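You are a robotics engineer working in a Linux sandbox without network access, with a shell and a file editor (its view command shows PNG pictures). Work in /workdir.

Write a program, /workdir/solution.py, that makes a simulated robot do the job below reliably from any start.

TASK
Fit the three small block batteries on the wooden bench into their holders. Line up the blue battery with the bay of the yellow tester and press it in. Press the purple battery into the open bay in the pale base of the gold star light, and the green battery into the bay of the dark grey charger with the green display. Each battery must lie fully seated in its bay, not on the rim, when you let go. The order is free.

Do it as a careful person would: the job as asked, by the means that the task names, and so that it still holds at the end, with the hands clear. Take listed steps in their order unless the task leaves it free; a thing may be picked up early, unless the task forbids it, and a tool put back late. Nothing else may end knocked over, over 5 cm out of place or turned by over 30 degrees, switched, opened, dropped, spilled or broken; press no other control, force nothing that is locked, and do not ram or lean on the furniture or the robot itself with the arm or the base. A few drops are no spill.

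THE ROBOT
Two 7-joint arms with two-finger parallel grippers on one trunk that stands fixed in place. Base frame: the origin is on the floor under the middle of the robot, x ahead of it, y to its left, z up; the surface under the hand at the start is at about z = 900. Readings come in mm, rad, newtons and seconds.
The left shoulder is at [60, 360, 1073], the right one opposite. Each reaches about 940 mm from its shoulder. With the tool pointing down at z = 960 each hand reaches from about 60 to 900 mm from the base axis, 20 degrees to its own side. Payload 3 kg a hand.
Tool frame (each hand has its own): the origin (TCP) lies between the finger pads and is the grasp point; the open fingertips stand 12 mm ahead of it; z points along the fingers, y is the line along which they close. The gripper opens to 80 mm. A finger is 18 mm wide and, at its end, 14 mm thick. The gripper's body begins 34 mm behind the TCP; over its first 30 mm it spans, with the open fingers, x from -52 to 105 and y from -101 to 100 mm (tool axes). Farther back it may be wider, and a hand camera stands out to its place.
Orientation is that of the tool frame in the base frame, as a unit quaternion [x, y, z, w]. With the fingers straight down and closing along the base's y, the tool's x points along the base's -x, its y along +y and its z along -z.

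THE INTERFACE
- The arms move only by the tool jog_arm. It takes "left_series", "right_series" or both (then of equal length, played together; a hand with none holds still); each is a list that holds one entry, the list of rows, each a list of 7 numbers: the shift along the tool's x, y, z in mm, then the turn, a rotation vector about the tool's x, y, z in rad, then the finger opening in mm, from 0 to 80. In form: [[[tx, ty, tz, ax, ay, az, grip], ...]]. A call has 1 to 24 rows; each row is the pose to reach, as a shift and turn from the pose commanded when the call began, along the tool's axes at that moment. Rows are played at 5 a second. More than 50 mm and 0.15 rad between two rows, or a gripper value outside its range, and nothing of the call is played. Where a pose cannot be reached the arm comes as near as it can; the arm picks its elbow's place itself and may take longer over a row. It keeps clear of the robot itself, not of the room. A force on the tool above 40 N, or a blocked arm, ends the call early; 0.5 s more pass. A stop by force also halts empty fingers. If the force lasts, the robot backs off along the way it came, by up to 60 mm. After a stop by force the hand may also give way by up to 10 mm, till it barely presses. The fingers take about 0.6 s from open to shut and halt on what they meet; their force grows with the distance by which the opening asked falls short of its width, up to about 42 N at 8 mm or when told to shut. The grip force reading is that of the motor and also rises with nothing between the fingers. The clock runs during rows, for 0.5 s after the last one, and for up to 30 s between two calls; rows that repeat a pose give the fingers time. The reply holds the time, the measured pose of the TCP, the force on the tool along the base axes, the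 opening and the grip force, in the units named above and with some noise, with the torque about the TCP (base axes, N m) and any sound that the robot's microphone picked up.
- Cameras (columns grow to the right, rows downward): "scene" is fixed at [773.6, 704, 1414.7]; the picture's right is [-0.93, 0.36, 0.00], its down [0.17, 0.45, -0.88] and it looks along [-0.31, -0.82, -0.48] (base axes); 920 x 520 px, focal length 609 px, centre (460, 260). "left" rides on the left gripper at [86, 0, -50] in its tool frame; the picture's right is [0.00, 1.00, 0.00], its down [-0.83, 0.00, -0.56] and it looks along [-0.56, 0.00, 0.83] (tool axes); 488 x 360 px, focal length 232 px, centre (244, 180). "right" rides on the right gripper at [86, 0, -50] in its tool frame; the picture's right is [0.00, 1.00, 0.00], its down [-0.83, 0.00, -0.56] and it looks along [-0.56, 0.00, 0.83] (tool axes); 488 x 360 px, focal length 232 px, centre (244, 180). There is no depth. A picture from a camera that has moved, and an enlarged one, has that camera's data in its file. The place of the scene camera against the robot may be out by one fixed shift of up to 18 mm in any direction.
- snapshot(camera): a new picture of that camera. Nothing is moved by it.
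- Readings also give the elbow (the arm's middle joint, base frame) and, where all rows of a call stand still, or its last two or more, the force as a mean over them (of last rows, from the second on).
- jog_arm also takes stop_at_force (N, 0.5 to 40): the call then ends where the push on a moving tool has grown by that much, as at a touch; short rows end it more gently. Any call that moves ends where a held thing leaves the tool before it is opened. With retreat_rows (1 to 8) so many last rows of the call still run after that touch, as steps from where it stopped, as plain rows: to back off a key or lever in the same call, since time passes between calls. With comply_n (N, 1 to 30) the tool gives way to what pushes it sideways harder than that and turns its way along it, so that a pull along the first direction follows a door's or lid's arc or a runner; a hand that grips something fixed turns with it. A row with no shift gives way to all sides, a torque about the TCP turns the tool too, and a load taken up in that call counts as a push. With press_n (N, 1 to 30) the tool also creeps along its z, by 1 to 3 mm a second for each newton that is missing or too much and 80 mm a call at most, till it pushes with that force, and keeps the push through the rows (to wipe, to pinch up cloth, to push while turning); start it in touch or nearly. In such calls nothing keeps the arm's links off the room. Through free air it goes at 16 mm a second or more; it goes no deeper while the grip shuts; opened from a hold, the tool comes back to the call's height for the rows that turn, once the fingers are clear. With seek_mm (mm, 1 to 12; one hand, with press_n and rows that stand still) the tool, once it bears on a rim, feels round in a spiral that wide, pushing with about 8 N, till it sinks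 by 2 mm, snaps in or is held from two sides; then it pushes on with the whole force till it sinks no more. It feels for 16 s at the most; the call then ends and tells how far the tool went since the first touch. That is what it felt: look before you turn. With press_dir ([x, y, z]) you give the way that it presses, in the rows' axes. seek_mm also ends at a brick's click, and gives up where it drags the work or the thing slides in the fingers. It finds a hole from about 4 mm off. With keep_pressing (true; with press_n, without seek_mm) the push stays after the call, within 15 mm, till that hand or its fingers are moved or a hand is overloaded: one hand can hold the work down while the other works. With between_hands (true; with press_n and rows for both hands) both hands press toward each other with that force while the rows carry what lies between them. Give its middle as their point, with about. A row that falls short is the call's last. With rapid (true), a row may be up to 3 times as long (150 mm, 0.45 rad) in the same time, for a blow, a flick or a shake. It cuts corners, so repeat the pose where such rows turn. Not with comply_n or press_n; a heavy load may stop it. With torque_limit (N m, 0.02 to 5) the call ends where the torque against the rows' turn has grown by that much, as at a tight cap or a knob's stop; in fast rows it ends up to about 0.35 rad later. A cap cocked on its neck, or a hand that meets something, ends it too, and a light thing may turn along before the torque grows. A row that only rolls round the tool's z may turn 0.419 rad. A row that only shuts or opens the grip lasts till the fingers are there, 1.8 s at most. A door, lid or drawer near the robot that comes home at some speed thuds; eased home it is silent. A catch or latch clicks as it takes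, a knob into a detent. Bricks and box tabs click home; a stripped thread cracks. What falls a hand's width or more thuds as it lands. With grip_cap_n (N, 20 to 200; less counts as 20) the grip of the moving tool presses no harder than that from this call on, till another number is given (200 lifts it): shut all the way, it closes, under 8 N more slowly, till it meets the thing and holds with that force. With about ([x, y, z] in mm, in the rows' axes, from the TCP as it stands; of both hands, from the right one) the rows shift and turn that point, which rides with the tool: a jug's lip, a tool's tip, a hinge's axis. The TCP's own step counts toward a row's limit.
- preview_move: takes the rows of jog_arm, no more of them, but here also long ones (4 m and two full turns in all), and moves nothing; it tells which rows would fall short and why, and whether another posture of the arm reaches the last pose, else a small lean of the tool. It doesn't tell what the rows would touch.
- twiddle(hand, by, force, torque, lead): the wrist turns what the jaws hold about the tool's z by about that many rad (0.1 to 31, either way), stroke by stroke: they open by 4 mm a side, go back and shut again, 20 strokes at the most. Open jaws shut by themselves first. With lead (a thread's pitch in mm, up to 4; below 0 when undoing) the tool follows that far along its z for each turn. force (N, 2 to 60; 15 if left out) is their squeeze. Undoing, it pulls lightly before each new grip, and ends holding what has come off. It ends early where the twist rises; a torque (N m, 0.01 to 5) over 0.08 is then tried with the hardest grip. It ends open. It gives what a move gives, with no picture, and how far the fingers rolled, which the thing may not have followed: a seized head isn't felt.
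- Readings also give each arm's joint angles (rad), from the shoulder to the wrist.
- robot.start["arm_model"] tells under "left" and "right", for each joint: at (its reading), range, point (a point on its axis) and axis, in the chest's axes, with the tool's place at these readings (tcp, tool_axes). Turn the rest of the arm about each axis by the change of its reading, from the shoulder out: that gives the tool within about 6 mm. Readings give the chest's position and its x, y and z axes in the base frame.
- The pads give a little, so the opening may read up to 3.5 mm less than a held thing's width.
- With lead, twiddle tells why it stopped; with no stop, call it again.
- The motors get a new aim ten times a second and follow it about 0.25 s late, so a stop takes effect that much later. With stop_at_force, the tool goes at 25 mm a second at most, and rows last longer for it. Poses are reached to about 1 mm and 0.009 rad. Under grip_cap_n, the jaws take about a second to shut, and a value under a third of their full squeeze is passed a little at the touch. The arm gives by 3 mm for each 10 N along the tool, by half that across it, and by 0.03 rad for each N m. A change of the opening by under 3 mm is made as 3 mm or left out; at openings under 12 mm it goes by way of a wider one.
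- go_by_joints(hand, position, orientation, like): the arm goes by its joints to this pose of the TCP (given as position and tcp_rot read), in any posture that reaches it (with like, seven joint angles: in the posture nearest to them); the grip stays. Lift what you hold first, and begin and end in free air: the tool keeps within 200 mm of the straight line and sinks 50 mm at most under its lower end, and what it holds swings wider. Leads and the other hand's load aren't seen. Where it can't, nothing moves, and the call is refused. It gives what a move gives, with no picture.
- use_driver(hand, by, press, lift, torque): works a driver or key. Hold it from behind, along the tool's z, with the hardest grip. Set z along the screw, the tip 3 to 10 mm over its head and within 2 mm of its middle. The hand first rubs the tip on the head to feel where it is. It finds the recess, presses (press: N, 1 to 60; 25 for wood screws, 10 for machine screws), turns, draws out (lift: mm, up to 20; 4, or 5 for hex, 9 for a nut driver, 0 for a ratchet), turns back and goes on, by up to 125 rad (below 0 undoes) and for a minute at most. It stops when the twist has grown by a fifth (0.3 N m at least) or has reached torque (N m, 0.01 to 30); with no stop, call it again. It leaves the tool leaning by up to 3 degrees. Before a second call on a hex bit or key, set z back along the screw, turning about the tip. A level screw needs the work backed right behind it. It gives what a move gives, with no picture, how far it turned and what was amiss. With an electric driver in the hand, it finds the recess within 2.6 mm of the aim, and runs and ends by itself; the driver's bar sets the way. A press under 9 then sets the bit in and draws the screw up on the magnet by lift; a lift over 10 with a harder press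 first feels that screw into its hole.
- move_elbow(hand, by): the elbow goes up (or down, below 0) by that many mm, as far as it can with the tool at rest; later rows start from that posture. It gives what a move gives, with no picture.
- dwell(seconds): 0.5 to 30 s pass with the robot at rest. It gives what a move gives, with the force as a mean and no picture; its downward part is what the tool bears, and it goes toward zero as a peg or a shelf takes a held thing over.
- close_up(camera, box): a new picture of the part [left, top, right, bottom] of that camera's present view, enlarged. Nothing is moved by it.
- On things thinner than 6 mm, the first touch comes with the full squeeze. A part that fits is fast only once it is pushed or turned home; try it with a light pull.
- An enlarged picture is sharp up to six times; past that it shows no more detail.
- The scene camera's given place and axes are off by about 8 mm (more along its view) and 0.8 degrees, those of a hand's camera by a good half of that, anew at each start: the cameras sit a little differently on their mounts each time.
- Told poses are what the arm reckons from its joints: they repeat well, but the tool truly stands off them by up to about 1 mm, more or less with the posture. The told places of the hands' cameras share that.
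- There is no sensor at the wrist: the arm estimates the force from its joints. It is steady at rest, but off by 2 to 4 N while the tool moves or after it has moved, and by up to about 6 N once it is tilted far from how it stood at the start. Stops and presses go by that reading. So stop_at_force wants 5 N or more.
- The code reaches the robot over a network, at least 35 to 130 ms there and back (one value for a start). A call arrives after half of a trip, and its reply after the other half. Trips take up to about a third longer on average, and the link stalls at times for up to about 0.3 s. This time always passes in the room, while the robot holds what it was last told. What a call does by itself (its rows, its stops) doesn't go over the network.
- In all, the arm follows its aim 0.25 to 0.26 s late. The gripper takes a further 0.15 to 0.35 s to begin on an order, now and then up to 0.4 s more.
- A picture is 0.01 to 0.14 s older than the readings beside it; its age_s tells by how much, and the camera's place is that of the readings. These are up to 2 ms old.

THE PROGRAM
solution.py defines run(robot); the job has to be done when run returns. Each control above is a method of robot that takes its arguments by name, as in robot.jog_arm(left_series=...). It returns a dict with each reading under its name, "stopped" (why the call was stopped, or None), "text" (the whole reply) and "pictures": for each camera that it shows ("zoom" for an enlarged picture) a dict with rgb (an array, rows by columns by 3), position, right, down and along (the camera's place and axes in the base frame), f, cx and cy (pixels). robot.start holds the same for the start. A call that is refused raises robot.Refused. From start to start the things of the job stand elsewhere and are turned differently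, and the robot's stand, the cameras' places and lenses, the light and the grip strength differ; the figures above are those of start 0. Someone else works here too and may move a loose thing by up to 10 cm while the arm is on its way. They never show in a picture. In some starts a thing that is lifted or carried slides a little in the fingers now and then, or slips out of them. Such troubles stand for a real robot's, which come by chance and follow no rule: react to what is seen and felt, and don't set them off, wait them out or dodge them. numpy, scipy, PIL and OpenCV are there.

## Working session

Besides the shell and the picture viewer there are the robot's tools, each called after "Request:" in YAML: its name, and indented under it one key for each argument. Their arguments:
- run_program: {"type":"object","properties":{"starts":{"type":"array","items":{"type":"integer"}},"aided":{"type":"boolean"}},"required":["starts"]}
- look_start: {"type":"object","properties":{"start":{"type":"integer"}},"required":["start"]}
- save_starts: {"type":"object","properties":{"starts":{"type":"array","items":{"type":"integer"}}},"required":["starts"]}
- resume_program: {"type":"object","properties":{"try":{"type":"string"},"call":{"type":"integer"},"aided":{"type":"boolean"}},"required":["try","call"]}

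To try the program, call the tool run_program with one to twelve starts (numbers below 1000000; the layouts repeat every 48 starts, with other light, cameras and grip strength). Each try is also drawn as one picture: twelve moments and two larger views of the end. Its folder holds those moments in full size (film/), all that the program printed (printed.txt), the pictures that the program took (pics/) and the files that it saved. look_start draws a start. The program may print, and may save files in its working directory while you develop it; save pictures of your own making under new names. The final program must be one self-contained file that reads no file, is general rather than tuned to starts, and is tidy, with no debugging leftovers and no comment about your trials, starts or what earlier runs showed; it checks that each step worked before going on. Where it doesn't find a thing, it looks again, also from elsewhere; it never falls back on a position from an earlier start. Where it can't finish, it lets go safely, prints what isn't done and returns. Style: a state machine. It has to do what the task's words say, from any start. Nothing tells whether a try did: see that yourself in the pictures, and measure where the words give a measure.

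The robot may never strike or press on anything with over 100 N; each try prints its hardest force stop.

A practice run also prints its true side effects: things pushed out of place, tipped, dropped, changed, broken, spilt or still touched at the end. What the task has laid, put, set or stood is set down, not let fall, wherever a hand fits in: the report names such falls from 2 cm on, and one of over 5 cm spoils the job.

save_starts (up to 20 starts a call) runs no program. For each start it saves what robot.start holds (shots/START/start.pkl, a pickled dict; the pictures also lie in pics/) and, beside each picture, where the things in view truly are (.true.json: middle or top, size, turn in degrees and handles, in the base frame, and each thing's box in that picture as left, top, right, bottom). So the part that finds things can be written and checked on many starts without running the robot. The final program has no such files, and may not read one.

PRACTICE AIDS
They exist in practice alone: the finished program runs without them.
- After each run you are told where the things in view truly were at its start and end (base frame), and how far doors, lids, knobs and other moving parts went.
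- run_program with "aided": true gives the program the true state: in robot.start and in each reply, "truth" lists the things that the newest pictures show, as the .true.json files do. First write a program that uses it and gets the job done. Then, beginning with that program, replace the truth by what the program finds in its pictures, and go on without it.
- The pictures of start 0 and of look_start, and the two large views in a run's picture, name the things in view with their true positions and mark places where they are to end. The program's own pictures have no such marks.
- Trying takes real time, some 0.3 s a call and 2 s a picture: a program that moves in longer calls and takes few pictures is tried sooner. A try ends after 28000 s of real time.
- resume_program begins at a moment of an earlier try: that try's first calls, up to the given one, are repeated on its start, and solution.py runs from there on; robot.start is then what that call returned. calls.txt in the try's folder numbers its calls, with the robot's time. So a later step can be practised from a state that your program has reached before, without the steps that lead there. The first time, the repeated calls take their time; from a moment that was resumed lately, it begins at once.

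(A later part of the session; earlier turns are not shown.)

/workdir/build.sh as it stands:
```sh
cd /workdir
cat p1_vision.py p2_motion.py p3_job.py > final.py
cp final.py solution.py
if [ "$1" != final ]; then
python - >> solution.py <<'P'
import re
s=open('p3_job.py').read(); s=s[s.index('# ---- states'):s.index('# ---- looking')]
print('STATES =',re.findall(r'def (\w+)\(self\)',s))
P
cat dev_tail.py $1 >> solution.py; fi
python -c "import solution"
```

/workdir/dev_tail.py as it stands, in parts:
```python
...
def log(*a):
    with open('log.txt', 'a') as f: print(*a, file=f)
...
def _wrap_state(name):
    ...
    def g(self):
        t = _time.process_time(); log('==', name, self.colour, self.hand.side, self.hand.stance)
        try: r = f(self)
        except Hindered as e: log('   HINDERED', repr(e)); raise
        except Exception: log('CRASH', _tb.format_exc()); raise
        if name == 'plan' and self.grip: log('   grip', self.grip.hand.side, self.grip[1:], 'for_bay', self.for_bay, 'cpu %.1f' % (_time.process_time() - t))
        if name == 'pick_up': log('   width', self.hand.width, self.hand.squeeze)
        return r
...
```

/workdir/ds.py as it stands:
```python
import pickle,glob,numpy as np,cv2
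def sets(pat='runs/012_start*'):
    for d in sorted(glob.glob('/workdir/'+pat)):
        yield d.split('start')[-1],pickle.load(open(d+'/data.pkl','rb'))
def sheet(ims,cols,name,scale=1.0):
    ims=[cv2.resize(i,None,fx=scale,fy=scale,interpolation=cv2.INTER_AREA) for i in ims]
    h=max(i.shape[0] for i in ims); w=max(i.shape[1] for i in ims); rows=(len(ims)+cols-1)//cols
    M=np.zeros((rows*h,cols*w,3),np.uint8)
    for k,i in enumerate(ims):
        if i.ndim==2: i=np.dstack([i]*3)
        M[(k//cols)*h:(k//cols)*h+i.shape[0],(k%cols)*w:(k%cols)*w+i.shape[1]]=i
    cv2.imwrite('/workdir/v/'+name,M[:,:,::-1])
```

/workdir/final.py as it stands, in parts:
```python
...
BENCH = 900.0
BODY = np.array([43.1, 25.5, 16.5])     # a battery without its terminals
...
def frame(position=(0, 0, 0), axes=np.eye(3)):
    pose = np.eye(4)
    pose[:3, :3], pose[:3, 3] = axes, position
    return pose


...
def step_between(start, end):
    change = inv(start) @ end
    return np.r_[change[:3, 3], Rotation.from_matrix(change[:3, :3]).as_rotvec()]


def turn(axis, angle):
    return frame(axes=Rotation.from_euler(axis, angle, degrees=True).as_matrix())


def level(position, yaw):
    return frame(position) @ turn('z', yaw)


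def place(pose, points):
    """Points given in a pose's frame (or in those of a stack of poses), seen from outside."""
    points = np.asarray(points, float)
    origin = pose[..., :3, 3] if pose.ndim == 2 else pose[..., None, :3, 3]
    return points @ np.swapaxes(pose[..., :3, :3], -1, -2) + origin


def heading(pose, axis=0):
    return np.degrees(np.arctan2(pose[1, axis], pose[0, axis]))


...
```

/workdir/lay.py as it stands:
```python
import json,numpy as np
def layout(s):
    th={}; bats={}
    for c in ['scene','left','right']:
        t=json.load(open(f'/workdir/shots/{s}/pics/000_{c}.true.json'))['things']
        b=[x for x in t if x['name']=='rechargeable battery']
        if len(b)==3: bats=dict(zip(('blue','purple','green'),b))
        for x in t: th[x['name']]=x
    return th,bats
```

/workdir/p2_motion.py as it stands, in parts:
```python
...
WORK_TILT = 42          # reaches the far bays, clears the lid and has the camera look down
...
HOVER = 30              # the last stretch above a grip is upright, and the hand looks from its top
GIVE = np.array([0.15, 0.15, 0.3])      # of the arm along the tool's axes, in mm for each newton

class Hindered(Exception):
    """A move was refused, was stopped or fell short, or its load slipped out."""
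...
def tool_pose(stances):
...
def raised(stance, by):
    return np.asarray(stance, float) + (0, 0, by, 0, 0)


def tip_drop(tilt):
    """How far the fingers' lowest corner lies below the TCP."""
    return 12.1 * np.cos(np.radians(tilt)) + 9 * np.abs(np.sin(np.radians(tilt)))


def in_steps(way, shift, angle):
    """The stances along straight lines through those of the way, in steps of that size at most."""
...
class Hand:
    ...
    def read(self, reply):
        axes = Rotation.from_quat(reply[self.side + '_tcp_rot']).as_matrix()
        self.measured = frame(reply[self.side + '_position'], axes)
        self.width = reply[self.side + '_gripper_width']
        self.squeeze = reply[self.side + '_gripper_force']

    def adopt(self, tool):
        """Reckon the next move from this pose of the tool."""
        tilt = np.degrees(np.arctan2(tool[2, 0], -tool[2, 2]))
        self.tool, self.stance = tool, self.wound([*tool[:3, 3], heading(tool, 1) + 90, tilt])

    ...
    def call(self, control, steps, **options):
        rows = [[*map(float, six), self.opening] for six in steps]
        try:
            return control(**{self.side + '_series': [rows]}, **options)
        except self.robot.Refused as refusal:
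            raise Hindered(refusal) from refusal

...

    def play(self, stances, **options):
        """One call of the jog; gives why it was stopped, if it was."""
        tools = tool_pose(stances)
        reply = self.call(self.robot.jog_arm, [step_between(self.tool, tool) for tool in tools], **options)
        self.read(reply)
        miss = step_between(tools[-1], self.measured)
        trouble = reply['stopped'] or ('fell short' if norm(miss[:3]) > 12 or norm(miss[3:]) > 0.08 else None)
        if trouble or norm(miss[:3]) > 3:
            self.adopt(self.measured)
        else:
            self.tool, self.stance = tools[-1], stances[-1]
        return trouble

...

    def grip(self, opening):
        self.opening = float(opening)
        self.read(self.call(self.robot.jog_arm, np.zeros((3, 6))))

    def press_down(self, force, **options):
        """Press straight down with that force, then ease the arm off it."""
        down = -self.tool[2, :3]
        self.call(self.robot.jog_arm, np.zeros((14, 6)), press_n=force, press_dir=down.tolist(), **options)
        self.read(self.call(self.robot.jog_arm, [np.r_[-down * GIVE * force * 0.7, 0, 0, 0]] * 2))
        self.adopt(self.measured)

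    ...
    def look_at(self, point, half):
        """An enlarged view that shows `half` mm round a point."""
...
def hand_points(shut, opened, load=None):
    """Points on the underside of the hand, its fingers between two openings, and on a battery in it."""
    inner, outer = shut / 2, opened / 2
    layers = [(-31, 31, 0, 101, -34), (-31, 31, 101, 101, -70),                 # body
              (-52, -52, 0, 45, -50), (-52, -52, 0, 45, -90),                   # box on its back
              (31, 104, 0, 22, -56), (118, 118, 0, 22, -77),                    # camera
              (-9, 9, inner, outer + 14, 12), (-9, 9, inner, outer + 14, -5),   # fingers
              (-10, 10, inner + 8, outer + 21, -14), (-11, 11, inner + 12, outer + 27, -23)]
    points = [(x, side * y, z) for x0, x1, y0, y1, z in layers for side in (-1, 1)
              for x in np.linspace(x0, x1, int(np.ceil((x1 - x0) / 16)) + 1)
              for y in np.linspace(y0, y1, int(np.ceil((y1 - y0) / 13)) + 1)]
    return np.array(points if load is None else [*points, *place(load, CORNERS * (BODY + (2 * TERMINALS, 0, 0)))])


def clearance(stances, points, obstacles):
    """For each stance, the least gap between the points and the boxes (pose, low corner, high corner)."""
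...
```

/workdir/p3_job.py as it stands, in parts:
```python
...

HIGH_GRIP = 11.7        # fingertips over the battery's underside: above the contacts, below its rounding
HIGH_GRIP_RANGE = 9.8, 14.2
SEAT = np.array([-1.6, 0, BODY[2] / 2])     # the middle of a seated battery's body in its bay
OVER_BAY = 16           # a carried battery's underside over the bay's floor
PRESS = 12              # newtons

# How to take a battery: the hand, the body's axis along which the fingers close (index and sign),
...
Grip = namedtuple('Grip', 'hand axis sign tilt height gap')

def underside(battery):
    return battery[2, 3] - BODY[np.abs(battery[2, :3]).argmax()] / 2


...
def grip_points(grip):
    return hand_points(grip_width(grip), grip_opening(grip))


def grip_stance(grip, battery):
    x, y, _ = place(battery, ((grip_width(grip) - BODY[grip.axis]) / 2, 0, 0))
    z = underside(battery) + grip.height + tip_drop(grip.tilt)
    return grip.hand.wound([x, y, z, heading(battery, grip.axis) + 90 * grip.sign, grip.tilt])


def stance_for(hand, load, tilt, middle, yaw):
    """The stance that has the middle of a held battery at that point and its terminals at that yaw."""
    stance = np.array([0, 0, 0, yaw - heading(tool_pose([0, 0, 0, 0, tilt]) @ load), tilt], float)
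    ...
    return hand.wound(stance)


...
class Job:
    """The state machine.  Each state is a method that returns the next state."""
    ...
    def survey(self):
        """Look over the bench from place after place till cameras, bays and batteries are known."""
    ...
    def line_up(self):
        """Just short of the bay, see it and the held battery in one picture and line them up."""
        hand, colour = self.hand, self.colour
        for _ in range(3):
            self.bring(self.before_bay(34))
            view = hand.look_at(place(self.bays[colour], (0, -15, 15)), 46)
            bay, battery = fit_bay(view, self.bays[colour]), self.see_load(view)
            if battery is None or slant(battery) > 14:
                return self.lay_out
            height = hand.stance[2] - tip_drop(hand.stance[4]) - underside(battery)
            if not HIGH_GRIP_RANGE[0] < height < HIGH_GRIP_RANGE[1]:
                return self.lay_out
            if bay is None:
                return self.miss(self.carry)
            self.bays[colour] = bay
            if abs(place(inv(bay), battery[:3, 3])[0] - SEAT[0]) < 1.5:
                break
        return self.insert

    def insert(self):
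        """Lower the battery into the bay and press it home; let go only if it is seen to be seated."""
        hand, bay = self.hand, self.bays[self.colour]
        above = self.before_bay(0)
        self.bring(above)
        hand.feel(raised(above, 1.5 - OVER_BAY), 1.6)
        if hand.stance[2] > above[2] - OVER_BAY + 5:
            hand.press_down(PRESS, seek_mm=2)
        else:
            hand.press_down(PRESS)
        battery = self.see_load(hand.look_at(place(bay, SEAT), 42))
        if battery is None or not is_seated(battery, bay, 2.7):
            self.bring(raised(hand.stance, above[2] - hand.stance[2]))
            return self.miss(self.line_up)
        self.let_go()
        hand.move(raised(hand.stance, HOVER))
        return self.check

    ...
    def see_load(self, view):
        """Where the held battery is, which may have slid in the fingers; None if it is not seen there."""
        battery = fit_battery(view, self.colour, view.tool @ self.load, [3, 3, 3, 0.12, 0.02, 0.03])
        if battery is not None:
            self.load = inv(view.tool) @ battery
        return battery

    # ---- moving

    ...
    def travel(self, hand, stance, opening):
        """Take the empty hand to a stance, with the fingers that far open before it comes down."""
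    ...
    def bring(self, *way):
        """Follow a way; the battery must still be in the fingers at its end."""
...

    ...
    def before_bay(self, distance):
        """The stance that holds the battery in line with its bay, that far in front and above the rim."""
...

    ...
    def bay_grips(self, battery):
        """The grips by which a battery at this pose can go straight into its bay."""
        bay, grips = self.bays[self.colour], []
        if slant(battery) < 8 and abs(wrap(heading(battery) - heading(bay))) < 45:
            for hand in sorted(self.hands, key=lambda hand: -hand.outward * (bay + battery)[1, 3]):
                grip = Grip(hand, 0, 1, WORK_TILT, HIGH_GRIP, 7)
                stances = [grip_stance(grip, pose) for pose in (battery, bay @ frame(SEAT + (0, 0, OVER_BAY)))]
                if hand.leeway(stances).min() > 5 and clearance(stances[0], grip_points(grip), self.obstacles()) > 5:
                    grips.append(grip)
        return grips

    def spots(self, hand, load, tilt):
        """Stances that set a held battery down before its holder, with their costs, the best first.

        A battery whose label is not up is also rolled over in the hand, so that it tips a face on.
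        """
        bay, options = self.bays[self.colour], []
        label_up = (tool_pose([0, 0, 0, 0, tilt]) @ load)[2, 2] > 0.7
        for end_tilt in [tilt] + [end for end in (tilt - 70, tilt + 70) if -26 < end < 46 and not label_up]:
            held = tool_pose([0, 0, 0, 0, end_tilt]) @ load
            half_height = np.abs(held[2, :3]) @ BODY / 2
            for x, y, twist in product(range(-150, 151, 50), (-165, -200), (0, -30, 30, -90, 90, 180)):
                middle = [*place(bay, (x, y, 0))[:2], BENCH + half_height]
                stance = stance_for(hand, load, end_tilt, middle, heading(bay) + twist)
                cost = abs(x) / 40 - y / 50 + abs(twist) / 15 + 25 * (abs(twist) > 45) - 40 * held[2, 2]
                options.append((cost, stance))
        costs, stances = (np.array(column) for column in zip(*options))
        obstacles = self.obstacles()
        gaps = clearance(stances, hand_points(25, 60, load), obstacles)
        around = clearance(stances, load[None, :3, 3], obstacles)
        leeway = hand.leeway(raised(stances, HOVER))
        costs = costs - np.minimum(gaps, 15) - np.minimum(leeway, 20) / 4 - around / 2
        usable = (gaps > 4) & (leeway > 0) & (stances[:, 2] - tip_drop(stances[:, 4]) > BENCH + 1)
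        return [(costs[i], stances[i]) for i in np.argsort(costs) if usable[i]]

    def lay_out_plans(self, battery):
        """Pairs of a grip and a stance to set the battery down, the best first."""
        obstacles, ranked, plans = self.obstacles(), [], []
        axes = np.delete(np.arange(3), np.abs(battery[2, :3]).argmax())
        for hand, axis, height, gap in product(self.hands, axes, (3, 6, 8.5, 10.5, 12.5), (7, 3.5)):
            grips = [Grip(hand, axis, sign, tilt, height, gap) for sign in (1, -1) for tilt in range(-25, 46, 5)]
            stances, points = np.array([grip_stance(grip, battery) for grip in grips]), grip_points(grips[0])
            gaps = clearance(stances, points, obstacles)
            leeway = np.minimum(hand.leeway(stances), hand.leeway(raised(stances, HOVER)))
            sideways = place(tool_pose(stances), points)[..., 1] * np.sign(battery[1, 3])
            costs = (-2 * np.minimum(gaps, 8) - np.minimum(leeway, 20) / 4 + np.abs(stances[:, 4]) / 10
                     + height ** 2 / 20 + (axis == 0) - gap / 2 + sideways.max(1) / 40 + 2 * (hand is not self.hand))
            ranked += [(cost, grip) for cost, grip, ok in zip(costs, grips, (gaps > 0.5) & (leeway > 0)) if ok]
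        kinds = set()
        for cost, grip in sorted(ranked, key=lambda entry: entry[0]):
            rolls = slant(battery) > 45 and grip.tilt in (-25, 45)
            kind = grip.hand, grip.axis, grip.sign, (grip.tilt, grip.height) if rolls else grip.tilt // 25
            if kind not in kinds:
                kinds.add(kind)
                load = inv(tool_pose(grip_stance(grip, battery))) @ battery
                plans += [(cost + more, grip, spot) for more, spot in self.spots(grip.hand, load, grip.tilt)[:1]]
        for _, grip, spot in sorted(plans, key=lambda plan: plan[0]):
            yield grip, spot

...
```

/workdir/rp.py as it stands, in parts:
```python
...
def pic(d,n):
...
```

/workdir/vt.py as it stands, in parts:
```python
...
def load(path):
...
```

```bash
cd /workdir && python - <<'E'
p=open('p2_motion.py').read()
old=p[p.index("    def play(self"):p.index("    def grip(self")]
new='''    def play(self, tools, **options):
        """Jog through poses of the tool; gives why the hand was stopped, if it was."""
        for part in np.array_split(tools, (len(tools) + 21) // 22):
            reply = self.call(self.robot.jog_arm, [step_between(self.tool, tool) for tool in part], **options)
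            self.read(reply)
            miss = step_between(part[-1], self.measured)
            self.adopt(self.measured if reply['stopped'] or norm(miss[:3]) > 3 else part[-1])
            if reply['stopped'] or norm(miss[:3]) > 12 or norm(miss[3:]) > 0.08:
                return reply['stopped'] or 'fell short'
        return None

    def move(self, *way):
        """Go through the stances, more gently with a load, and come to rest at the last."""
        pace = (25, 6) if self.opening == 0 else (42, 8)
        trouble = self.play(tool_pose(in_steps([self.stance, *way, way[-1]], *pace)))
        if trouble:
            raise Hindered(trouble)

    def feel(self, stance, pace):
        """Go slowly toward a stance, by `pace` mm a row; gives whether nothing stopped the hand."""
        return not self.play(tool_pose(in_steps([self.stance, stance, stance], pace, 3)), stop_at_force=TOUCH)

'''
p=p.replace(old,new)
p=p.replace("""def press_down(self, force, **options):""","def press_down(self, force):").replace("press_dir=down.tolist(), **options)","press_dir=down.tolist())")
p=p.replace("GIVE = np","TOUCH = 9               # newtons that end a slow move\nGIVE = np")
p=p.replace("""        self.squeeze = reply[self.side + '_gripper_force']
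""","""        self.squeeze = reply[self.side + '_gripper_force']
        self.joints = np.array(reply[self.side + '_joint angles'])
""")
open('p2_motion.py','w').write(p)

p=open('p3_job.py').read()
p=p.replace("""HIGH_GRIP = 11.7        # fingertips over the battery's underside: above the contacts, below its rounding
HIGH_GRIP_RANGE = 9.8, 14.2
SEAT = np.array([-1.6, 0, BODY[2] / 2])     # the middle of a seated battery's body in its bay
OVER_BAY = 16           # a carried battery's underside over the bay's floor
PRESS = 12              # newtons
""","""HIGH_GRIP = 11.9        # fingertips over the battery's underside: above the contacts, below its rounding
SEAT = np.array([-1.5, 0, BODY[2] / 2])     # the middle of a seated battery's body in its bay
OVER_BAY = 16           # a carried battery's underside over the bay's floor
PRESS = 12              # newtons

# The bay is only 1 mm longer than the battery, so that goes in with its terminals dipped, slides up
# to the contacts and then comes down level: its shift along the bay, its height and its dip.
INSERTION = [(0, 0, OVER_BAY, 0), (-2.2, 0, 12, 6), (-2.2, 0, 7.5, 6), (0.9, 0, 7.5, 6), (0.9, 0, 5, 3),
             (0.5, 0, 3, 0), (0.3, 0, 1, 0)]
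""")
old=p[p.index("        above = self.before_bay(0)\n"):p.index("        battery = self.see_load(hand.look_at(place(bay, SEAT), 42))")]
new='''        above = self.before_bay(0)
        self.bring(above)
        tool = inv(bay @ frame(SEAT + (0, 0, OVER_BAY))) @ tool_pose(above)
        tools = [bay @ frame(SEAT + row[:3]) @ turn('y', row[3]) @ tool for row in in_steps(INSERTION, 1.6, 3)]
        hand.play(tools, stop_at_force=TOUCH)
        if hand.stance[2] < above[2] - OVER_BAY + 4:
            hand.press_down(PRESS)
'''
p=p.replace(old,new)
p=p.replace("if not HIGH_GRIP_RANGE[0] < height < HIGH_GRIP_RANGE[1]:","if height < HIGH_GRIP - 2.5:")
p=p.replace("[3, 3, 3, 0.12, 0.02, 0.03]","[0.15, 3, 1.5, 0.12, 0.02, 0.03]")
p=p.replace("""            self.load = inv(view.tool) @ battery
        return battery
""","""            self.load = inv(view.tool) @ battery
            self.load[1, 3] = 0
        return battery
""")
open('p3_job.py','w').write(p)
p=open('dev_tail.py').read()
p=p.replace("self.hand.side, self.hand.stance)","self.hand.side, self.hand.stance, self.hand.joints)")
open('dev_tail.py','w').write(p)
E
cat > x_geom.py <<'E'

def run(robot):
    J=Job(robot); J.survey(); bay=J.bays['green']; h=J.hands[1]; cx,cy,cz=bay[:3,3]
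    log('bay',bay[:3,3])
    for tilt,ov in ((42,10),(42,25),(42,55),(52,10),(52,25),(52,55),(36,55)):
        st=np.array([cx-5,cy-151+ov,945,0,tilt],float)
        if h.stance[2]>1000: J.travel(h,raised(st,40),20)
        h.move(st); ok=h.feel(raised(st,-28.5),1.2)
        log('TOUCH',tilt,ov,ok,h.measured[:3,3])
        h.move(st)
    h.move(raised(st,60))
E
sh build.sh x_geom.py; python -c "
from lay import layout
for s in (0,1,2,3): 
    th,b=layout(s); print(s,th['battery charger bay']['top'],[b[c]['centre'] for c in b])"
```

```text
0 [780.0, -60.0, 932.0] [[594.0, 268.0, 908.0], [655.0, -357.0, 908.0], [501.0, 19.0, 908.0]]
1 [830.0, 40.0, 932.0] [[687.0, 93.0, 908.0], [817.0, -85.0, 908.0], [716.0, -59.0, 908.0]]
2 [830.0, -60.0, 932.0] [[587.0, 89.0, 908.0], [578.0, -441.0, 908.0], [592.0, -34.0, 908.0]]
3 [880.0, -10.0, 932.0] [[698.0, 292.0, 908.0], [665.0, -449.0, 908.0], [646.0, -194.0, 908.0]]
```

Request:
run_program:
  starts: [2]
  aided: true

```text
start 2: the program ran to its end; ended at 86 s after 46 calls; force stops 0; side effects: none; picture: runs/015_start2/film.png
truly, at the start (base frame, mm): rechargeable battery middle [587.0, 89.0, 908.0], turned 57.0 degrees; battery tester bay top [853.0, 150.0, 930.0], turned -90.0 degrees; rechargeable battery middle [578.0, -441.0, 908.0], turned 134.0 degrees; star light battery bay top [843.0, -345.0, 922.0], turned -90.0 degrees; rechargeable battery middle [592.0, -34.0, 908.0], turned -66.0 degrees; battery charger bay top [830.0, -60.0, 932.0], turned -90.0 degrees; battery tester test key middle [762.0, 150.0, 931.0], slid to -0.0 (shut 0.0, open 2.0); battery tester middle [808.0, 150.0, 921.0], turned -90.0 degrees; battery charger middle [810.0, -60.0, 922.0], turned -90.0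 degrees; bubble wand wheel middle [873.0, 470.0, 1060.0], turned to 0.0 degrees (shut 0.0, open 360.0); hire bench first drawer middle [701.0, 342.0, 797.0], slid to 0.0 (shut 0.0, open 320.0)
truly, at the end (base frame, mm): rechargeable battery middle [587.0, 89.0, 908.0], turned 57.0 degrees; battery tester bay top [853.0, 150.0, 930.0], turned -90.0 degrees; rechargeable battery middle [578.0, -441.0, 908.0], turned 134.0 degrees; star light battery bay top [843.0, -345.0, 922.0], turned -90.0 degrees; rechargeable battery middle [592.0, -34.0, 908.0], turned -66.0 degrees; battery charger bay top [830.0, -60.0, 932.0], turned -90.0 degrees; battery charger middle [810.0, -60.0, 922.0], turned -90.0 degrees; battery charger cord middle [1012.0, -103.0, 939.0]; star light battery lid middle [881.0, -345.0, 954.0], turned to 85.0 degrees (shut 0.0, open 85.0); star marquee light middle [878.0, -380.0, 1075.0], turned -90.0 degrees; star marquee light power switch middle [833.0, -440.0, 923.0], slid to -0.0 (shut 0.0, open 2.0); battery tester middle [808.0, 150.0, 921.0], turned -90.0 degrees; battery tester test key middle [762.0, 150.0, 931.0], slid to -0.0 (shut 0.0, open 2.0); bubble feed cup middle [843.0, 470.0, 951.0], turned -180.0 degrees
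truly, parts that move: battery tester test key slides from 0 (shut) to 2 (open) mm: -0 at the start, -0 to -0 on the way, -0 at the end; bubble wand wheel turns from 0 (shut) to 360 (open) degrees: 0 at the start, 0 to 0 on the way, 0 at the end; hire bench first drawer slides from 0 (shut) to 320 (open) mm: 0 at the start, 0 to 0 on the way, 0 at the end; star marquee light power switch slides from 0 (shut) to 2 (open) mm: -0 at the start, -0 to -0 on the way, -0 at the end; star light battery lid turns from 0 (shut) to 85 (open) degrees: 85 at the start, 85 to 85 on the way, 85 at the end; hire bench second drawer slides from 0 (shut) to 320 (open) mm: 0 at the start, 0 to 0 on the way, 0 at the end
```

```bash
cd /workdir && grep -E "TOUCH|^bay|STOP" runs/015_start2/log.txt | sed 's/stopped in row.*tool got//' | cut -c1-70
```

```text
bay [829.1 -56.8 934.6]
TOUCH 42 10 True [ 824.6 -198.3  915.4]
TOUCH 42 25 True [ 824.6 -183.6  915.3]
TOUCH 42 55 True [ 825.  -153.5  916. ]
TOUCH 52 10 True [ 824.7 -198.3  919.3]
TOUCH 52 25 True [ 825.3 -183.1  919.7]
TOUCH 52 55 True [ 824.5 -152.7  920.4]
TOUCH 36 55 True [ 823.9 -152.6  915.8]
```

```bash
cd /workdir && ls runs/015_start2/film; python - <<'E'
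from rp import *
from ds import sheet
fs=sorted(glob.glob('runs/015_start2/film/*.png'))
ims=[np.array(Image.open(f).convert('RGB')) for f in fs]; print([i.shape for i in ims][:3])
sheet([ims[i] for i in (6,8,9,10)],2,'a.png',1.0)
E
```

```text
00_0s.png
01_8s.png
02_23s.png
03_28s.png
04_35s.png
05_45s.png
06_51s.png
07_64s.png
08_69s.png
09_75s.png
10_86s.png
11_86s.png
[(400, 640, 3), (400, 640, 3), (400, 640, 3)]
```

View /workdir/v/a.png

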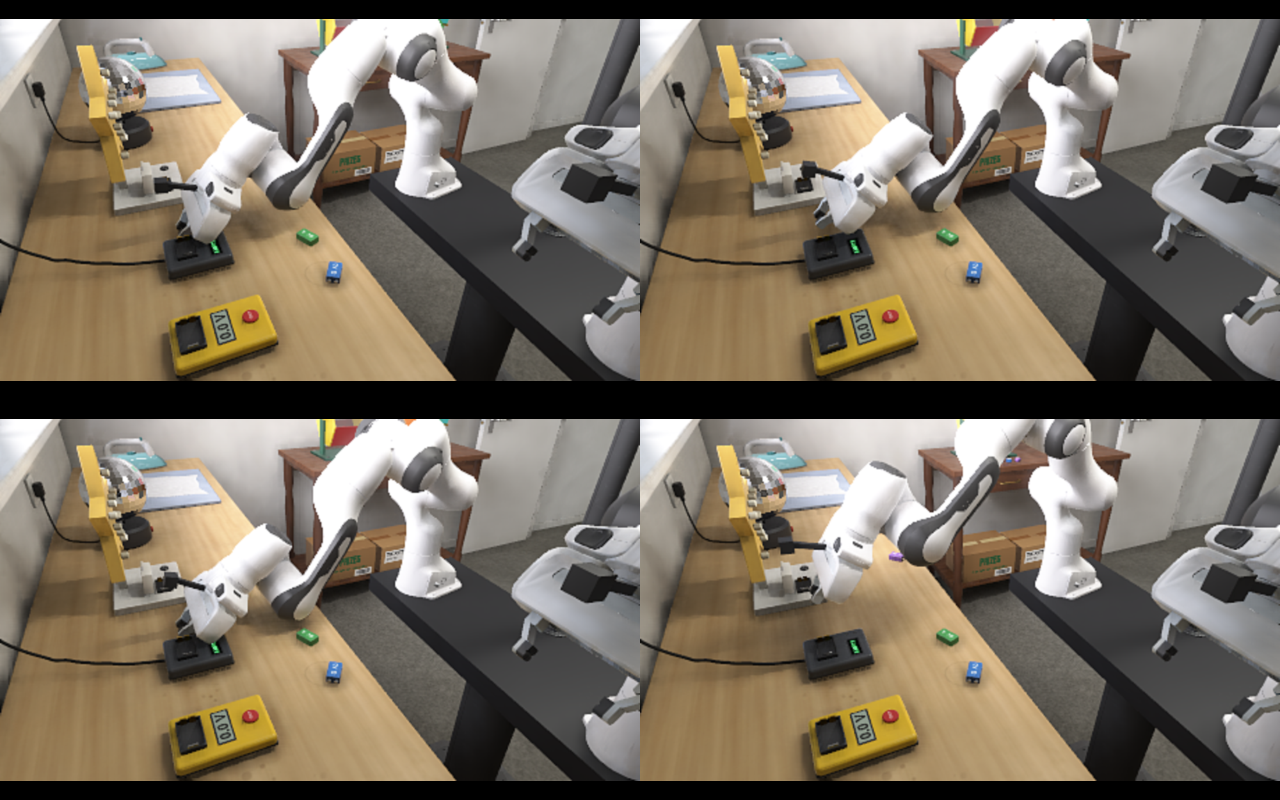

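```bash
cd /workdir
python - <<'E'
p=open('p2_motion.py').read()
p=p.replace("""    layers = [(-31, 31, 0, 101, -34), (-31, 31, 101, 101, -70),                 # body
""","""    layers = [(-14, 14, 0, 101, -34), (-31, 31, 0, 101, -50),                   # body
""")
open('p2_motion.py','w').write(p)
p=open('p3_job.py').read()
old=p[p.index("            for x, y, twist in product(range(-150"):p.index("    def lay_out_plans")]
new='''            for x, y, twist in product(range(-150, 151, 50), (-115, -165, -205), (0, -30, 30, -90, 90, 180)):
                middle = [*place(bay, (x, y, 0))[:2], BENCH + half_height]
                cost = abs(x) / 40 - y / 50 + abs(twist) / 15 + 25 * (abs(twist) > 45) - 40 * held[2, 2]
                options.append((cost, stance_for(hand, load, end_tilt, middle, heading(bay) + twist),
                                grip_stance(bay_grip(hand), level(middle, heading(bay) + twist))))
        costs, stances, next_stances = (np.array(column) for column in zip(*options))
        obstacles = self.obstacles()
        gaps = clearance(stances, hand_points(25, 60, load), obstacles)
        next_gaps = clearance(next_stances, grip_points(bay_grip(hand)), obstacles)
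        around = clearance(stances, load[None, :3, 3], obstacles)
        leeway = hand.leeway(raised(stances, HOVER))
        costs = costs - np.minimum(gaps, 15) - np.minimum(leeway, 20) / 4 - around / 2 + 25 * (next_gaps < 12)
        usable = (gaps > 4) & (around > 30) & (leeway > 0) & (stances[:, 2] - tip_drop(stances[:, 4]) > BENCH + 1)
        return [(costs[i], stances[i]) for i in np.argsort(costs) if usable[i]]

'''
p=p.replace(old,new)
p=p.replace("grip = Grip(hand, 0, 1, WORK_TILT, HIGH_GRIP, 7)","grip = bay_grip(hand)")
p=p.replace('''def underside(battery):''','''def bay_grip(hand):
    return Grip(hand, 0, 1, WORK_TILT, HIGH_GRIP, 7)


def underside(battery):''')
open('p3_job.py','w').write(p)
E
sh build.sh;  python t16.py | grep -E "#|NONE|AGAIN|c[0-9] |h[6-9]|h1|g4|t[1-4]"
```

```text
10 l a0 t0 h3 g7 c50 l67             l a1 t-10 h10 g4 c7 l23           r a1 t0 h3 g7 c50 l35              3.0
16 l a1 t0 h3 g7 c50 l28             l a1 t0 h3 g7 c50 l87             r a1 t-25 h6 g7 c9 l15 AGAIN       2.8
23 l a1 t30 h6 g7 c6 l24             r a1 t0 h3 g7 c32 l57             r a1 t0 h3 g7 c50 l93              3.8
27 l a0 t0 h3 g4 c8 l17              r a1 t0 h3 g7 c37 l114            r a1 t0 h3 g7 c50 l55              4.0
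28 l a0 t0 h3 g7 c19 l45             l a0 t-10 h3 g7 c9 l59            direct                             2.6
33 l a0 t0 h3 g7 c50 l41             r a0 t25 h12 g7 c4 l4             r a0 t0 h3 g7 c50 l78              2.4
44 l a1 t0 h3 g7 c19 l24             l a0 t0 h3 g7 c50 l42             r a1 t-5 h3 g7 c8 l41              4.1
45 l a0 t25 h3 g4 c3 l19             r a1 t0 h3 g7 c50 l64             r a1 t0 h3 g7 c50 l100             3.4
46 l a1 t0 h3 g7 c8 l52              r a1 t0 h3 g7 c50 l30             r a0 t0 h3 g7 c50 l74              3.8
```

Request:
run_program:
  starts: [119,129,135,141]
  aided: true

```text
start 119: the program ran to its end; ended at 295 s after 249 calls; force stops 0; side effects: none; picture: runs/016_start119/film.png
truly, at the start (base frame, mm): rechargeable battery middle [880.0, 93.0, 908.0], turned 178.0 degrees; battery tester bay top [903.0, 200.0, 930.0], turned -90.0 degrees; rechargeable battery middle [653.0, 12.0, 908.0], turned -137.0 degrees; star light battery bay top [893.0, -295.0, 922.0], turned -90.0 degrees; rechargeable battery middle [687.0, -65.0, 908.0], turned 149.0 degrees; battery charger bay top [880.0, -10.0, 932.0], turned -90.0 degrees; battery tester test key middle [812.0, 200.0, 931.0], slid to -0.0 (shut 0.0, open 2.0); battery tester middle [858.0, 200.0, 921.0], turned -90.0 degrees; star marquee light middle [928.0, -330.0, 1075.0], turned -90.0 degrees; star light battery lid middle [930.0, -295.0, 954.0], turned to 85.0 degrees (shut 0.0, open 85.0); star marquee light power switch middle [883.0, -390.0, 923.0], slid to -0.0 (shut 0.0, open 2.0); battery charger middle [860.0, -10.0, 922.0], turned -90.0 degrees; hire bench second drawer middle [751.0, -143.0, 797.0], slid to 0.0 (shut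 0.0, open 320.0); hire bench first drawer middle [751.0, 392.0, 797.0], slid to 0.0 (shut 0.0, open 320.0); bubble mix beaker middle [668.0, 600.0, 970.0], turned 180.0 degrees; bubble wand wheel middle [923.0, 520.0, 1060.0], turned to 0.0 degrees (shut 0.0, open 360.0)
truly, at the end (base frame, mm): rechargeable battery middle [804.0, 87.0, 908.0], turned 179.0 degrees; battery tester bay top [903.0, 200.0, 930.0], turned -90.0 degrees; rechargeable battery middle [893.0, -295.0, 931.0], turned -89.0 degrees; star light battery bay top [893.0, -295.0, 922.0], turned -90.0 degrees; rechargeable battery middle [880.0, -10.0, 941.0], turned -90.0 degrees; battery charger bay top [880.0, -11.0, 932.0], turned -90.0 degrees; bubble mix beaker middle [668.0, 600.0, 970.0], turned 180.0 degrees; battery tester test key middle [812.0, 200.0, 931.0], slid to -0.0 (shut 0.0, open 2.0); bubble wand wheel middle [923.0, 520.0, 1060.0], turned to 0.0 degrees (shut 0.0, open 360.0); star marquee light power switch middle [883.0, -390.0, 923.0], slid to -0.0 (shut 0.0, open 2.0)
truly, parts that move: battery tester test key slides from 0 (shut) to 2 (open) mm: -0 at the start, -0 to -0 on the way, -0 at the end; star light battery lid turns from 0 (shut) to 85 (open) degrees: 85 at the start, 85 to 85 on the way, 85 at the end; star marquee light power switch slides from 0 (shut) to 2 (open) mm: -0 at the start, -0 to -0 on the way, -0 at the end; hire bench second drawer slides from 0 (shut) to 320 (open) mm: 0 at the start, 0 to 0 on the way, 0 at the end; hire bench first drawer slides from 0 (shut) to 320 (open) mm: 0 at the start, 0 to 0 on the way, 0 at the end; bubble wand wheel turns from 0 (shut) to 360 (open) degrees: 0 at the start, 0 to 0 on the way, 0 at the end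; bubble machine power switch slides from 0 (shut) to 2 (open) mm: -0 at the start, -0 to -0 on the way, -0 at the end; mirror ball globe turns from 0 (shut) to 360 (open) degrees: -0 at the start, -0 to -0 on the way, -0 at the end
Not done: the blue battery is not seated in the yellow tester; every try to grip and fit it failed.

start 129: the program ran to its end; ended at 255 s after 180 calls; force stops 0; side effects: none; picture: runs/016_start129/film.png
truly, at the start (base frame, mm): rechargeable battery middle [578.0, 454.0, 908.0], turned -8.0 degrees; battery tester bay top [853.0, 250.0, 930.0], turned -90.0 degrees; rechargeable battery middle [638.0, -344.0, 908.0], turned 57.0 degrees; star light battery bay top [843.0, -245.0, 922.0], turned -90.0 degrees; rechargeable battery middle [859.0, -57.0, 908.0], turned 69.0 degrees; battery charger bay top [830.0, 40.0, 932.0], turned -90.0 degrees; star marquee light middle [878.0, -280.0, 1075.0], turned -90.0 degrees; star light battery lid middle [880.0, -245.0, 954.0], turned to 85.0 degrees (shut 0.0, open 85.0); star marquee light power switch middle [833.0, -340.0, 923.0], slid to -0.0 (shut 0.0, open 2.0); battery tester test key middle [762.0, 250.0, 931.0], slid to -0.0 (shut 0.0, open 2.0)
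truly, at the end (base frame, mm): rechargeable battery middle [854.0, 249.0, 939.0], turned -90.0 degrees; battery tester bay top [853.0, 249.0, 930.0], turned -90.0 degrees; rechargeable battery middle [843.0, -245.0, 931.0], turned -90.0 degrees; star light battery bay top [843.0, -245.0, 922.0], turned -90.0 degrees; rechargeable battery middle [831.0, 40.0, 941.0], turned -90.0 degrees; battery charger bay top [830.0, 39.0, 932.0], turned -90.0 degrees; bubble mix beaker middle [618.0, 650.0, 970.0], turned 180.0 degrees; battery tester test key middle [762.0, 250.0, 931.0], slid to -0.0 (shut 0.0, open 2.0); star marquee light power switch middle [833.0, -340.0, 923.0], slid to -0.0 (shut 0.0, open 2.0); bubble wand wheel middle [873.0, 570.0, 1060.0], turned to 0.0 degrees (shut 0.0, open 360.0); battery tester middle [808.0, 249.0, 921.0], turned -90.0 degrees; bubble machine power switch middle [938.0, 510.0, 1103.0], slid to -0.0 (shut 0.0, open 2.0)
truly, parts that move: star light battery lid turns from 0 (shut) to 85 (open) degrees: 85 at the start, 85 to 85 on the way, 85 at the end; star marquee light power switch slides from 0 (shut) to 2 (open) mm: -0 at the start, -0 to -0 on the way, -0 at the end; battery tester test key slides from 0 (shut) to 2 (open) mm: -0 at the start, -0 to -0 on the way, -0 at the end; bubble machine power switch slides from 0 (shut) to 2 (open) mm: -0 at the start, -0 to -0 on the way, -0 at the end; bubble wand wheel turns from 0 (shut) to 360 (open) degrees: 0 at the start, 0 to 0 on the way, 0 at the end; hire bench first drawer slides from 0 (shut) to 320 (open) mm: 0 at the start, 0 to 0 on the way, 0 at the end; hire bench second drawer slides from 0 (shut) to 320 (open) mm: 0 at the start, 0 to 0 on the way, 0 at the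 end; mirror ball globe turns from 0 (shut) to 360 (open) degrees: -0 at the start, -0 to -0 on the way, -0 at the end

start 135: the program ran to its end; ended at 264 s after 183 calls; force stops 0; side effects: none; picture: runs/016_start135/film.png
truly, at the start (base frame, mm): rechargeable battery middle [797.0, 22.0, 908.0], turned 9.0 degrees; battery tester bay top [803.0, 150.0, 930.0], turned -90.0 degrees; rechargeable battery middle [584.0, -12.0, 908.0], turned 33.0 degrees; star light battery bay top [793.0, -345.0, 922.0], turned -90.0 degrees; rechargeable battery middle [577.0, -143.0, 908.0], turned 38.0 degrees; battery charger bay top [780.0, -60.0, 932.0], turned -90.0 degrees; star marquee light middle [828.0, -380.0, 1075.0], turned -90.0 degrees; star light battery lid middle [830.0, -345.0, 954.0], turned to 85.0 degrees (shut 0.0, open 85.0); battery tester test key middle [712.0, 150.0, 931.0], slid to -0.0 (shut 0.0, open 2.0); star marquee light power switch middle [783.0, -440.0, 923.0], slid to -0.0 (shut 0.0, open 2.0); battery tester middle [758.0, 150.0, 921.0], turned -90.0 degrees; battery charger middle [760.0, -60.0, 922.0], turned -90.0 degrees; hire bench second drawer middle [651.0, -193.0, 797.0], slid to 0.0 (shut 0.0, open 320.0); bubble machine power switch middle [888.0, 410.0, 1103.0], slid to -0.0 (shut 0.0, open 2.0); bubble wand wheel middle [823.0, 470.0, 1060.0], turned to 0.0 degrees (shut 0.0, open 360.0); bubble mix beaker middle [568.0, 550.0, 970.0], turned 180.0 degrees
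truly, at the end (base frame, mm): rechargeable battery middle [804.0, 149.0, 939.0], turned -90.0 degrees; battery tester bay top [803.0, 149.0, 930.0], turned -90.0 degrees; rechargeable battery middle [793.0, -345.0, 931.0], turned -90.0 degrees; star light battery bay top [793.0, -346.0, 922.0], turned -90.0 degrees; rechargeable battery middle [780.0, -60.0, 941.0], turned -90.0 degrees; battery charger bay top [780.0, -61.0, 932.0], turned -90.0 degrees; star marquee light power switch middle [783.0, -441.0, 923.0], slid to -0.0 (shut 0.0, open 2.0); star marquee light middle [828.0, -381.0, 1075.0], turned -90.0 degrees; star light battery lid middle [830.0, -346.0, 954.0], turned to 85.0 degrees (shut 0.0, open 85.0); battery tester test key middle [712.0, 150.0, 931.0], slid to -0.0 (shut 0.0, open 2.0); bubble machine middle [848.0, 470.0, 1000.0], turned -90.0 degrees; battery tester middle [758.0, 149.0, 921.0], turned -90.0 degrees; hire bench second drawer middle [651.0, -193.0, 797.0], slid to 0.0 (shut 0.0, open 320.0)
truly, parts that move: star light battery lid turns from 0 (shut) to 85 (open) degrees: 85 at the start, 85 to 85 on the way, 85 at the end; battery tester test key slides from 0 (shut) to 2 (open) mm: -0 at the start, -0 to -0 on the way, -0 at the end; star marquee light power switch slides from 0 (shut) to 2 (open) mm: -0 at the start, -0 to -0 on the way, -0 at the end; hire bench second drawer slides from 0 (shut) to 320 (open) mm: 0 at the start, 0 to 0 on the way, 0 at the end; bubble machine power switch slides from 0 (shut) to 2 (open) mm: -0 at the start, -0 to -0 on the way, -0 at the end; bubble wand wheel turns from 0 (shut) to 360 (open) degrees: 0 at the start, 0 to 0 on the way, 0 at the end; hire bench first drawer slides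 from 0 (shut) to 320 (open) mm: 0 at the start, 0 to 0 on the way, 0 at the end; mirror ball globe turns from 0 (shut) to 360 (open) degrees: -0 at the start, -0 to -0 on the way, -0 at the end

start 141: the program ran to its end; ended at 275 s after 195 calls; force stops 0; side effects: none; picture: runs/016_start141/film.png
truly, at the start (base frame, mm): rechargeable battery middle [868.0, 155.0, 908.0], turned 123.0 degrees; battery tester bay top [853.0, 250.0, 930.0], turned -90.0 degrees; rechargeable battery middle [548.0, -91.0, 908.0], turned -164.0 degrees; star light battery bay top [843.0, -245.0, 922.0], turned -90.0 degrees; rechargeable battery middle [669.0, -188.0, 908.0], turned 147.0 degrees; battery charger bay top [830.0, 40.0, 932.0], turned -90.0 degrees; battery tester test key middle [762.0, 250.0, 931.0], slid to -0.0 (shut 0.0, open 2.0); battery tester middle [808.0, 250.0, 921.0], turned -90.0 degrees; battery charger middle [810.0, 40.0, 922.0], turned -90.0 degrees
truly, at the end (base frame, mm): rechargeable battery middle [854.0, 249.0, 939.0], turned -90.0 degrees; battery tester bay top [853.0, 249.0, 930.0], turned -90.0 degrees; rechargeable battery middle [843.0, -245.0, 931.0], turned -90.0 degrees; star light battery bay top [843.0, -246.0, 922.0], turned -90.0 degrees; rechargeable battery middle [831.0, 39.0, 941.0], turned -90.0 degrees; battery charger bay top [830.0, 39.0, 932.0], turned -90.0 degrees; battery tester test key middle [762.0, 250.0, 931.0], slid to -0.0 (shut 0.0, open 2.0); star marquee light power switch middle [833.0, -341.0, 923.0], slid to -0.0 (shut 0.0, open 2.0); battery tester middle [808.0, 249.0, 921.0], turned -90.0 degrees
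truly, parts that move: battery tester test key slides from 0 (shut) to 2 (open) mm: -0 at the start, -0 to -0 on the way, -0 at the end; star marquee light power switch slides from 0 (shut) to 2 (open) mm: -0 at the start, -0 to -0 on the way, -0 at the end; hire bench first drawer slides from 0 (shut) to 320 (open) mm: 0 at the start, 0 to 0 on the way, 0 at the end; hire bench second drawer slides from 0 (shut) to 320 (open) mm: 0 at the start, 0 to 0 on the way, 0 at the end; star light battery lid turns from 0 (shut) to 85 (open) degrees: 85 at the start, 85 to 85 on the way, 85 at the end; mirror ball globe turns from 0 (shut) to 360 (open) degrees: -0 at the start, -0 to -0 on the way, -0 at the end; mirror ball power switch slides from 0 (shut) to 2 (open) mm: -0 at the start, -0 to -0 on the way, -0 at the end
```

```bash
cd /workdir && python sm.py 'runs/016_*'; grep -E "^== (locate|plan|pick_up|set_down|line_up|insert|check|choose)" runs/016_start135/log.txt | cut -c4-125
```

```text
016_start119 SURVEY |BLUE L P A bat? w L { L P A <NoWay()> REC w }* L |GREEN LAY FIT |PURPLE L P A G lay (stop) <('stopped in row 9 (right hand): the held t> REC w L FIT |GREEN ok fin
016_start129 SURVEY |BLUE LAY L bay? P A G C line ins chk |GREEN LAY FIT |PURPLE LAY FIT |BLUE ok |GREEN ok fin
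016_start135 SURVEY |BLUE LAY FIT |GREEN LAY FIT |PURPLE LAY FIT |BLUE ok |GREEN ok fin
016_start141 SURVEY bay? |BLUE LAY FIT |GREEN L bay? P A G lay set w L (stop) P A G C line ins notseated line ins notseated line ins chk |PURPLE L pv P A G lay set w FIT |BLUE ok |GREEN ok fin
choose None right [ 690.  -20. 1130.    0.   42.] [ 1.   0.3 -0.5  1.9 -0.5  0.5 -2.2]
locate blue right [ 690.  -20. 1130.    0.   42.] [ 1.   0.3 -0.5  1.9 -0.5  0.5 -2.2]
plan blue left [ 768.6   31.4 1049.9  -24.8   42.1] [ 0.4  0.5 -0.   1.7  0.   0.2 -3.2]
pick_up blue left [796.4  20.6 916.9  99.1 -10. ] [ 0.2  1.1  0.5  0.9 -0.3  1.2 -0.9]
set_down blue left [597.  144.8 928.6   0.5 -10. ] [-0.4  0.5  0.9  1.9 -0.4  1.1 -2.5]
locate blue left [597.  144.8 945.6   0.5 -10. ] [-0.5  0.5  0.9  1.9 -0.3  1.1 -2.5]
plan blue left [ 569.4  158.6 1050.5  -21.9   41.9] [ 0.  -0.1  0.5  2.6  0.6 -0.  -3.7]
pick_up blue left [597.7 147.3 926.2   0.3  42.1] [-1.7 -0.5  2.1  2.5 -0.1 -0.3 -2.4]
line_up blue left [677.6 149.2 975.    0.4  41.9] [-2.  -0.4  2.3  2.3 -0.  -0.1 -2.6]
insert blue left [767.6 151.6 973.6   0.6  41.8] [-2.3 -0.6  2.6  1.9 -0.   0.  -2.7]
check blue left [802.9 151.1 981.2   0.7  42.1] [-2.4 -0.6  2.7  1.8 -0.   0.1 -2.7]
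choose blue left [772.5 148.5 992.2   0.1  42. ] [-2.4 -0.5  2.6  1.9 -0.1  0.1 -2.7]
locate green left [772.5 148.5 992.2   0.1  42. ] [-2.4 -0.5  2.6  1.9 -0.1  0.1 -2.7]
plan green right [ 545.5 -157.6 1049.8   22.8   42.2] [ 0.9 -0.2 -0.7  2.6 -1.  -0.  -2.3]
pick_up green right [ 575.9 -143.2  914.7 -231.7    0. ] [ 1.   0.3 -0.6  2.2  0.3  0.7  1.1]
set_down green right [ 614.6 -110.3  927.2    0.4    0. ] [ 0.4  0.4  0.   2.   0.   0.8 -2.7]
locate green right [ 614.6 -110.3  944.2    0.4    0. ] [ 0.4  0.3  0.   2.   0.   0.8 -2.7]
plan green right [ 587.6 -121.1 1051.1   24.    42.3] [ 0.4 -0.  -0.   2.5 -0.1 -0.1 -3.1]
pick_up green right [ 615.9 -108.2  926.9   -0.    42. ] [ 0.2  0.3  0.2  2.2 -1.7  0.3 -1.2]
line_up green right [654.2 -56.3 982.6   0.2  41.9] [ 0.2  0.3  0.2  2.  -1.3  0.4 -1.6]
insert green right [744.7 -58.2 974.7   0.6  41.8] [ 0.2  0.5  0.3  1.8 -1.2  0.4 -1.8]
check green right [778.8 -57.5 984.6   0.6  42.3] [ 0.2  0.6  0.3  1.6 -1.1  0.4 -1.9]
choose green right [749.1 -60.1 995.2   0.   41.8] [ 0.2  0.5  0.3  1.7 -1.1  0.4 -1.8]
locate purple right [749.1 -60.1 995.2   0.   41.8] [ 0.2  0.5  0.3  1.7 -1.1  0.4 -1.8]
plan purple right [ 555.3  -30.6 1050.6   33.4   41.8] [-0.2  0.   0.8  2.4 -0.1 -0.  -3.1]
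pick_up purple right [ 582.7  -12.   914.9 -236.2    0. ] [ 0.5  0.4  0.1  1.9 -0.1  0.8  1.6]
set_down purple right [ 675.4 -347.   927.2    0.2    0. ] [-0.5  0.4  0.6  1.9 -0.3  0.8 -2.9]
locate purple right [ 675.4 -347.   944.2    0.2    0. ] [-0.5  0.4  0.6  1.9 -0.3  0.9 -2.9]
plan purple right [ 646.3 -346.5 1050.1    1.6   41.8] [-0.6 -0.   0.6  2.5  0.2 -0.  -3.3]
pick_up purple right [ 676.9 -346.5  927.2    0.    42.2] [-0.4  0.4  0.3  2.  -2.2 -0.  -1.1]
line_up purple right [ 665.4 -343.2  967.6    0.5   41.9] [-0.2  0.3  0.1  2.1 -1.9 -0.1 -1.4]
insert purple right [ 757.2 -343.3  965.     0.7   42.1] [-0.3  0.5  0.2  2.  -1.2 -0.  -2.1]
check purple right [ 791.9 -342.3  974.7    0.2   42.1] [-0.4  0.5  0.3  1.9 -1.   0.1 -2.3]
choose purple right [ 762.5 -345.   985.     0.2   41.9] [-0.4  0.4  0.3  2.  -1.1  0.  -2.2]
choose purple right [ 762.5 -345.   985.     0.2   41.9] [-0.4  0.4  0.3  2.  -1.1  0.  -2.2]
locate blue right [ 762.5 -345.   985.     0.2   41.9] [-0.4  0.4  0.3  2.  -1.1  0.  -2.2]
check blue left [ 774.7  159.  1050.4  -15.6   42.2] [-0.4  0.5  0.8  1.8 -1.   0.3 -2.5]
choose blue left [772.8 149.2 992.8   0.2  42.1] [-0.2  0.5  0.5  1.8 -1.3  0.4 -1.9]
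locate green left [772.8 149.2 992.8   0.2  42.1] [-0.2  0.5  0.5  1.8 -1.3  0.4 -1.9]
check green right [ 751.5  -69.8 1050.8   22.7   42. ] [ 0.2  0.4  0.2  1.9 -0.3  0.1 -2.9]
choose green right [748.9 -59.8 995.7   0.2  41.7] [ 0.7  0.5 -0.4  1.8 -0.6  0.2 -2.1]
```

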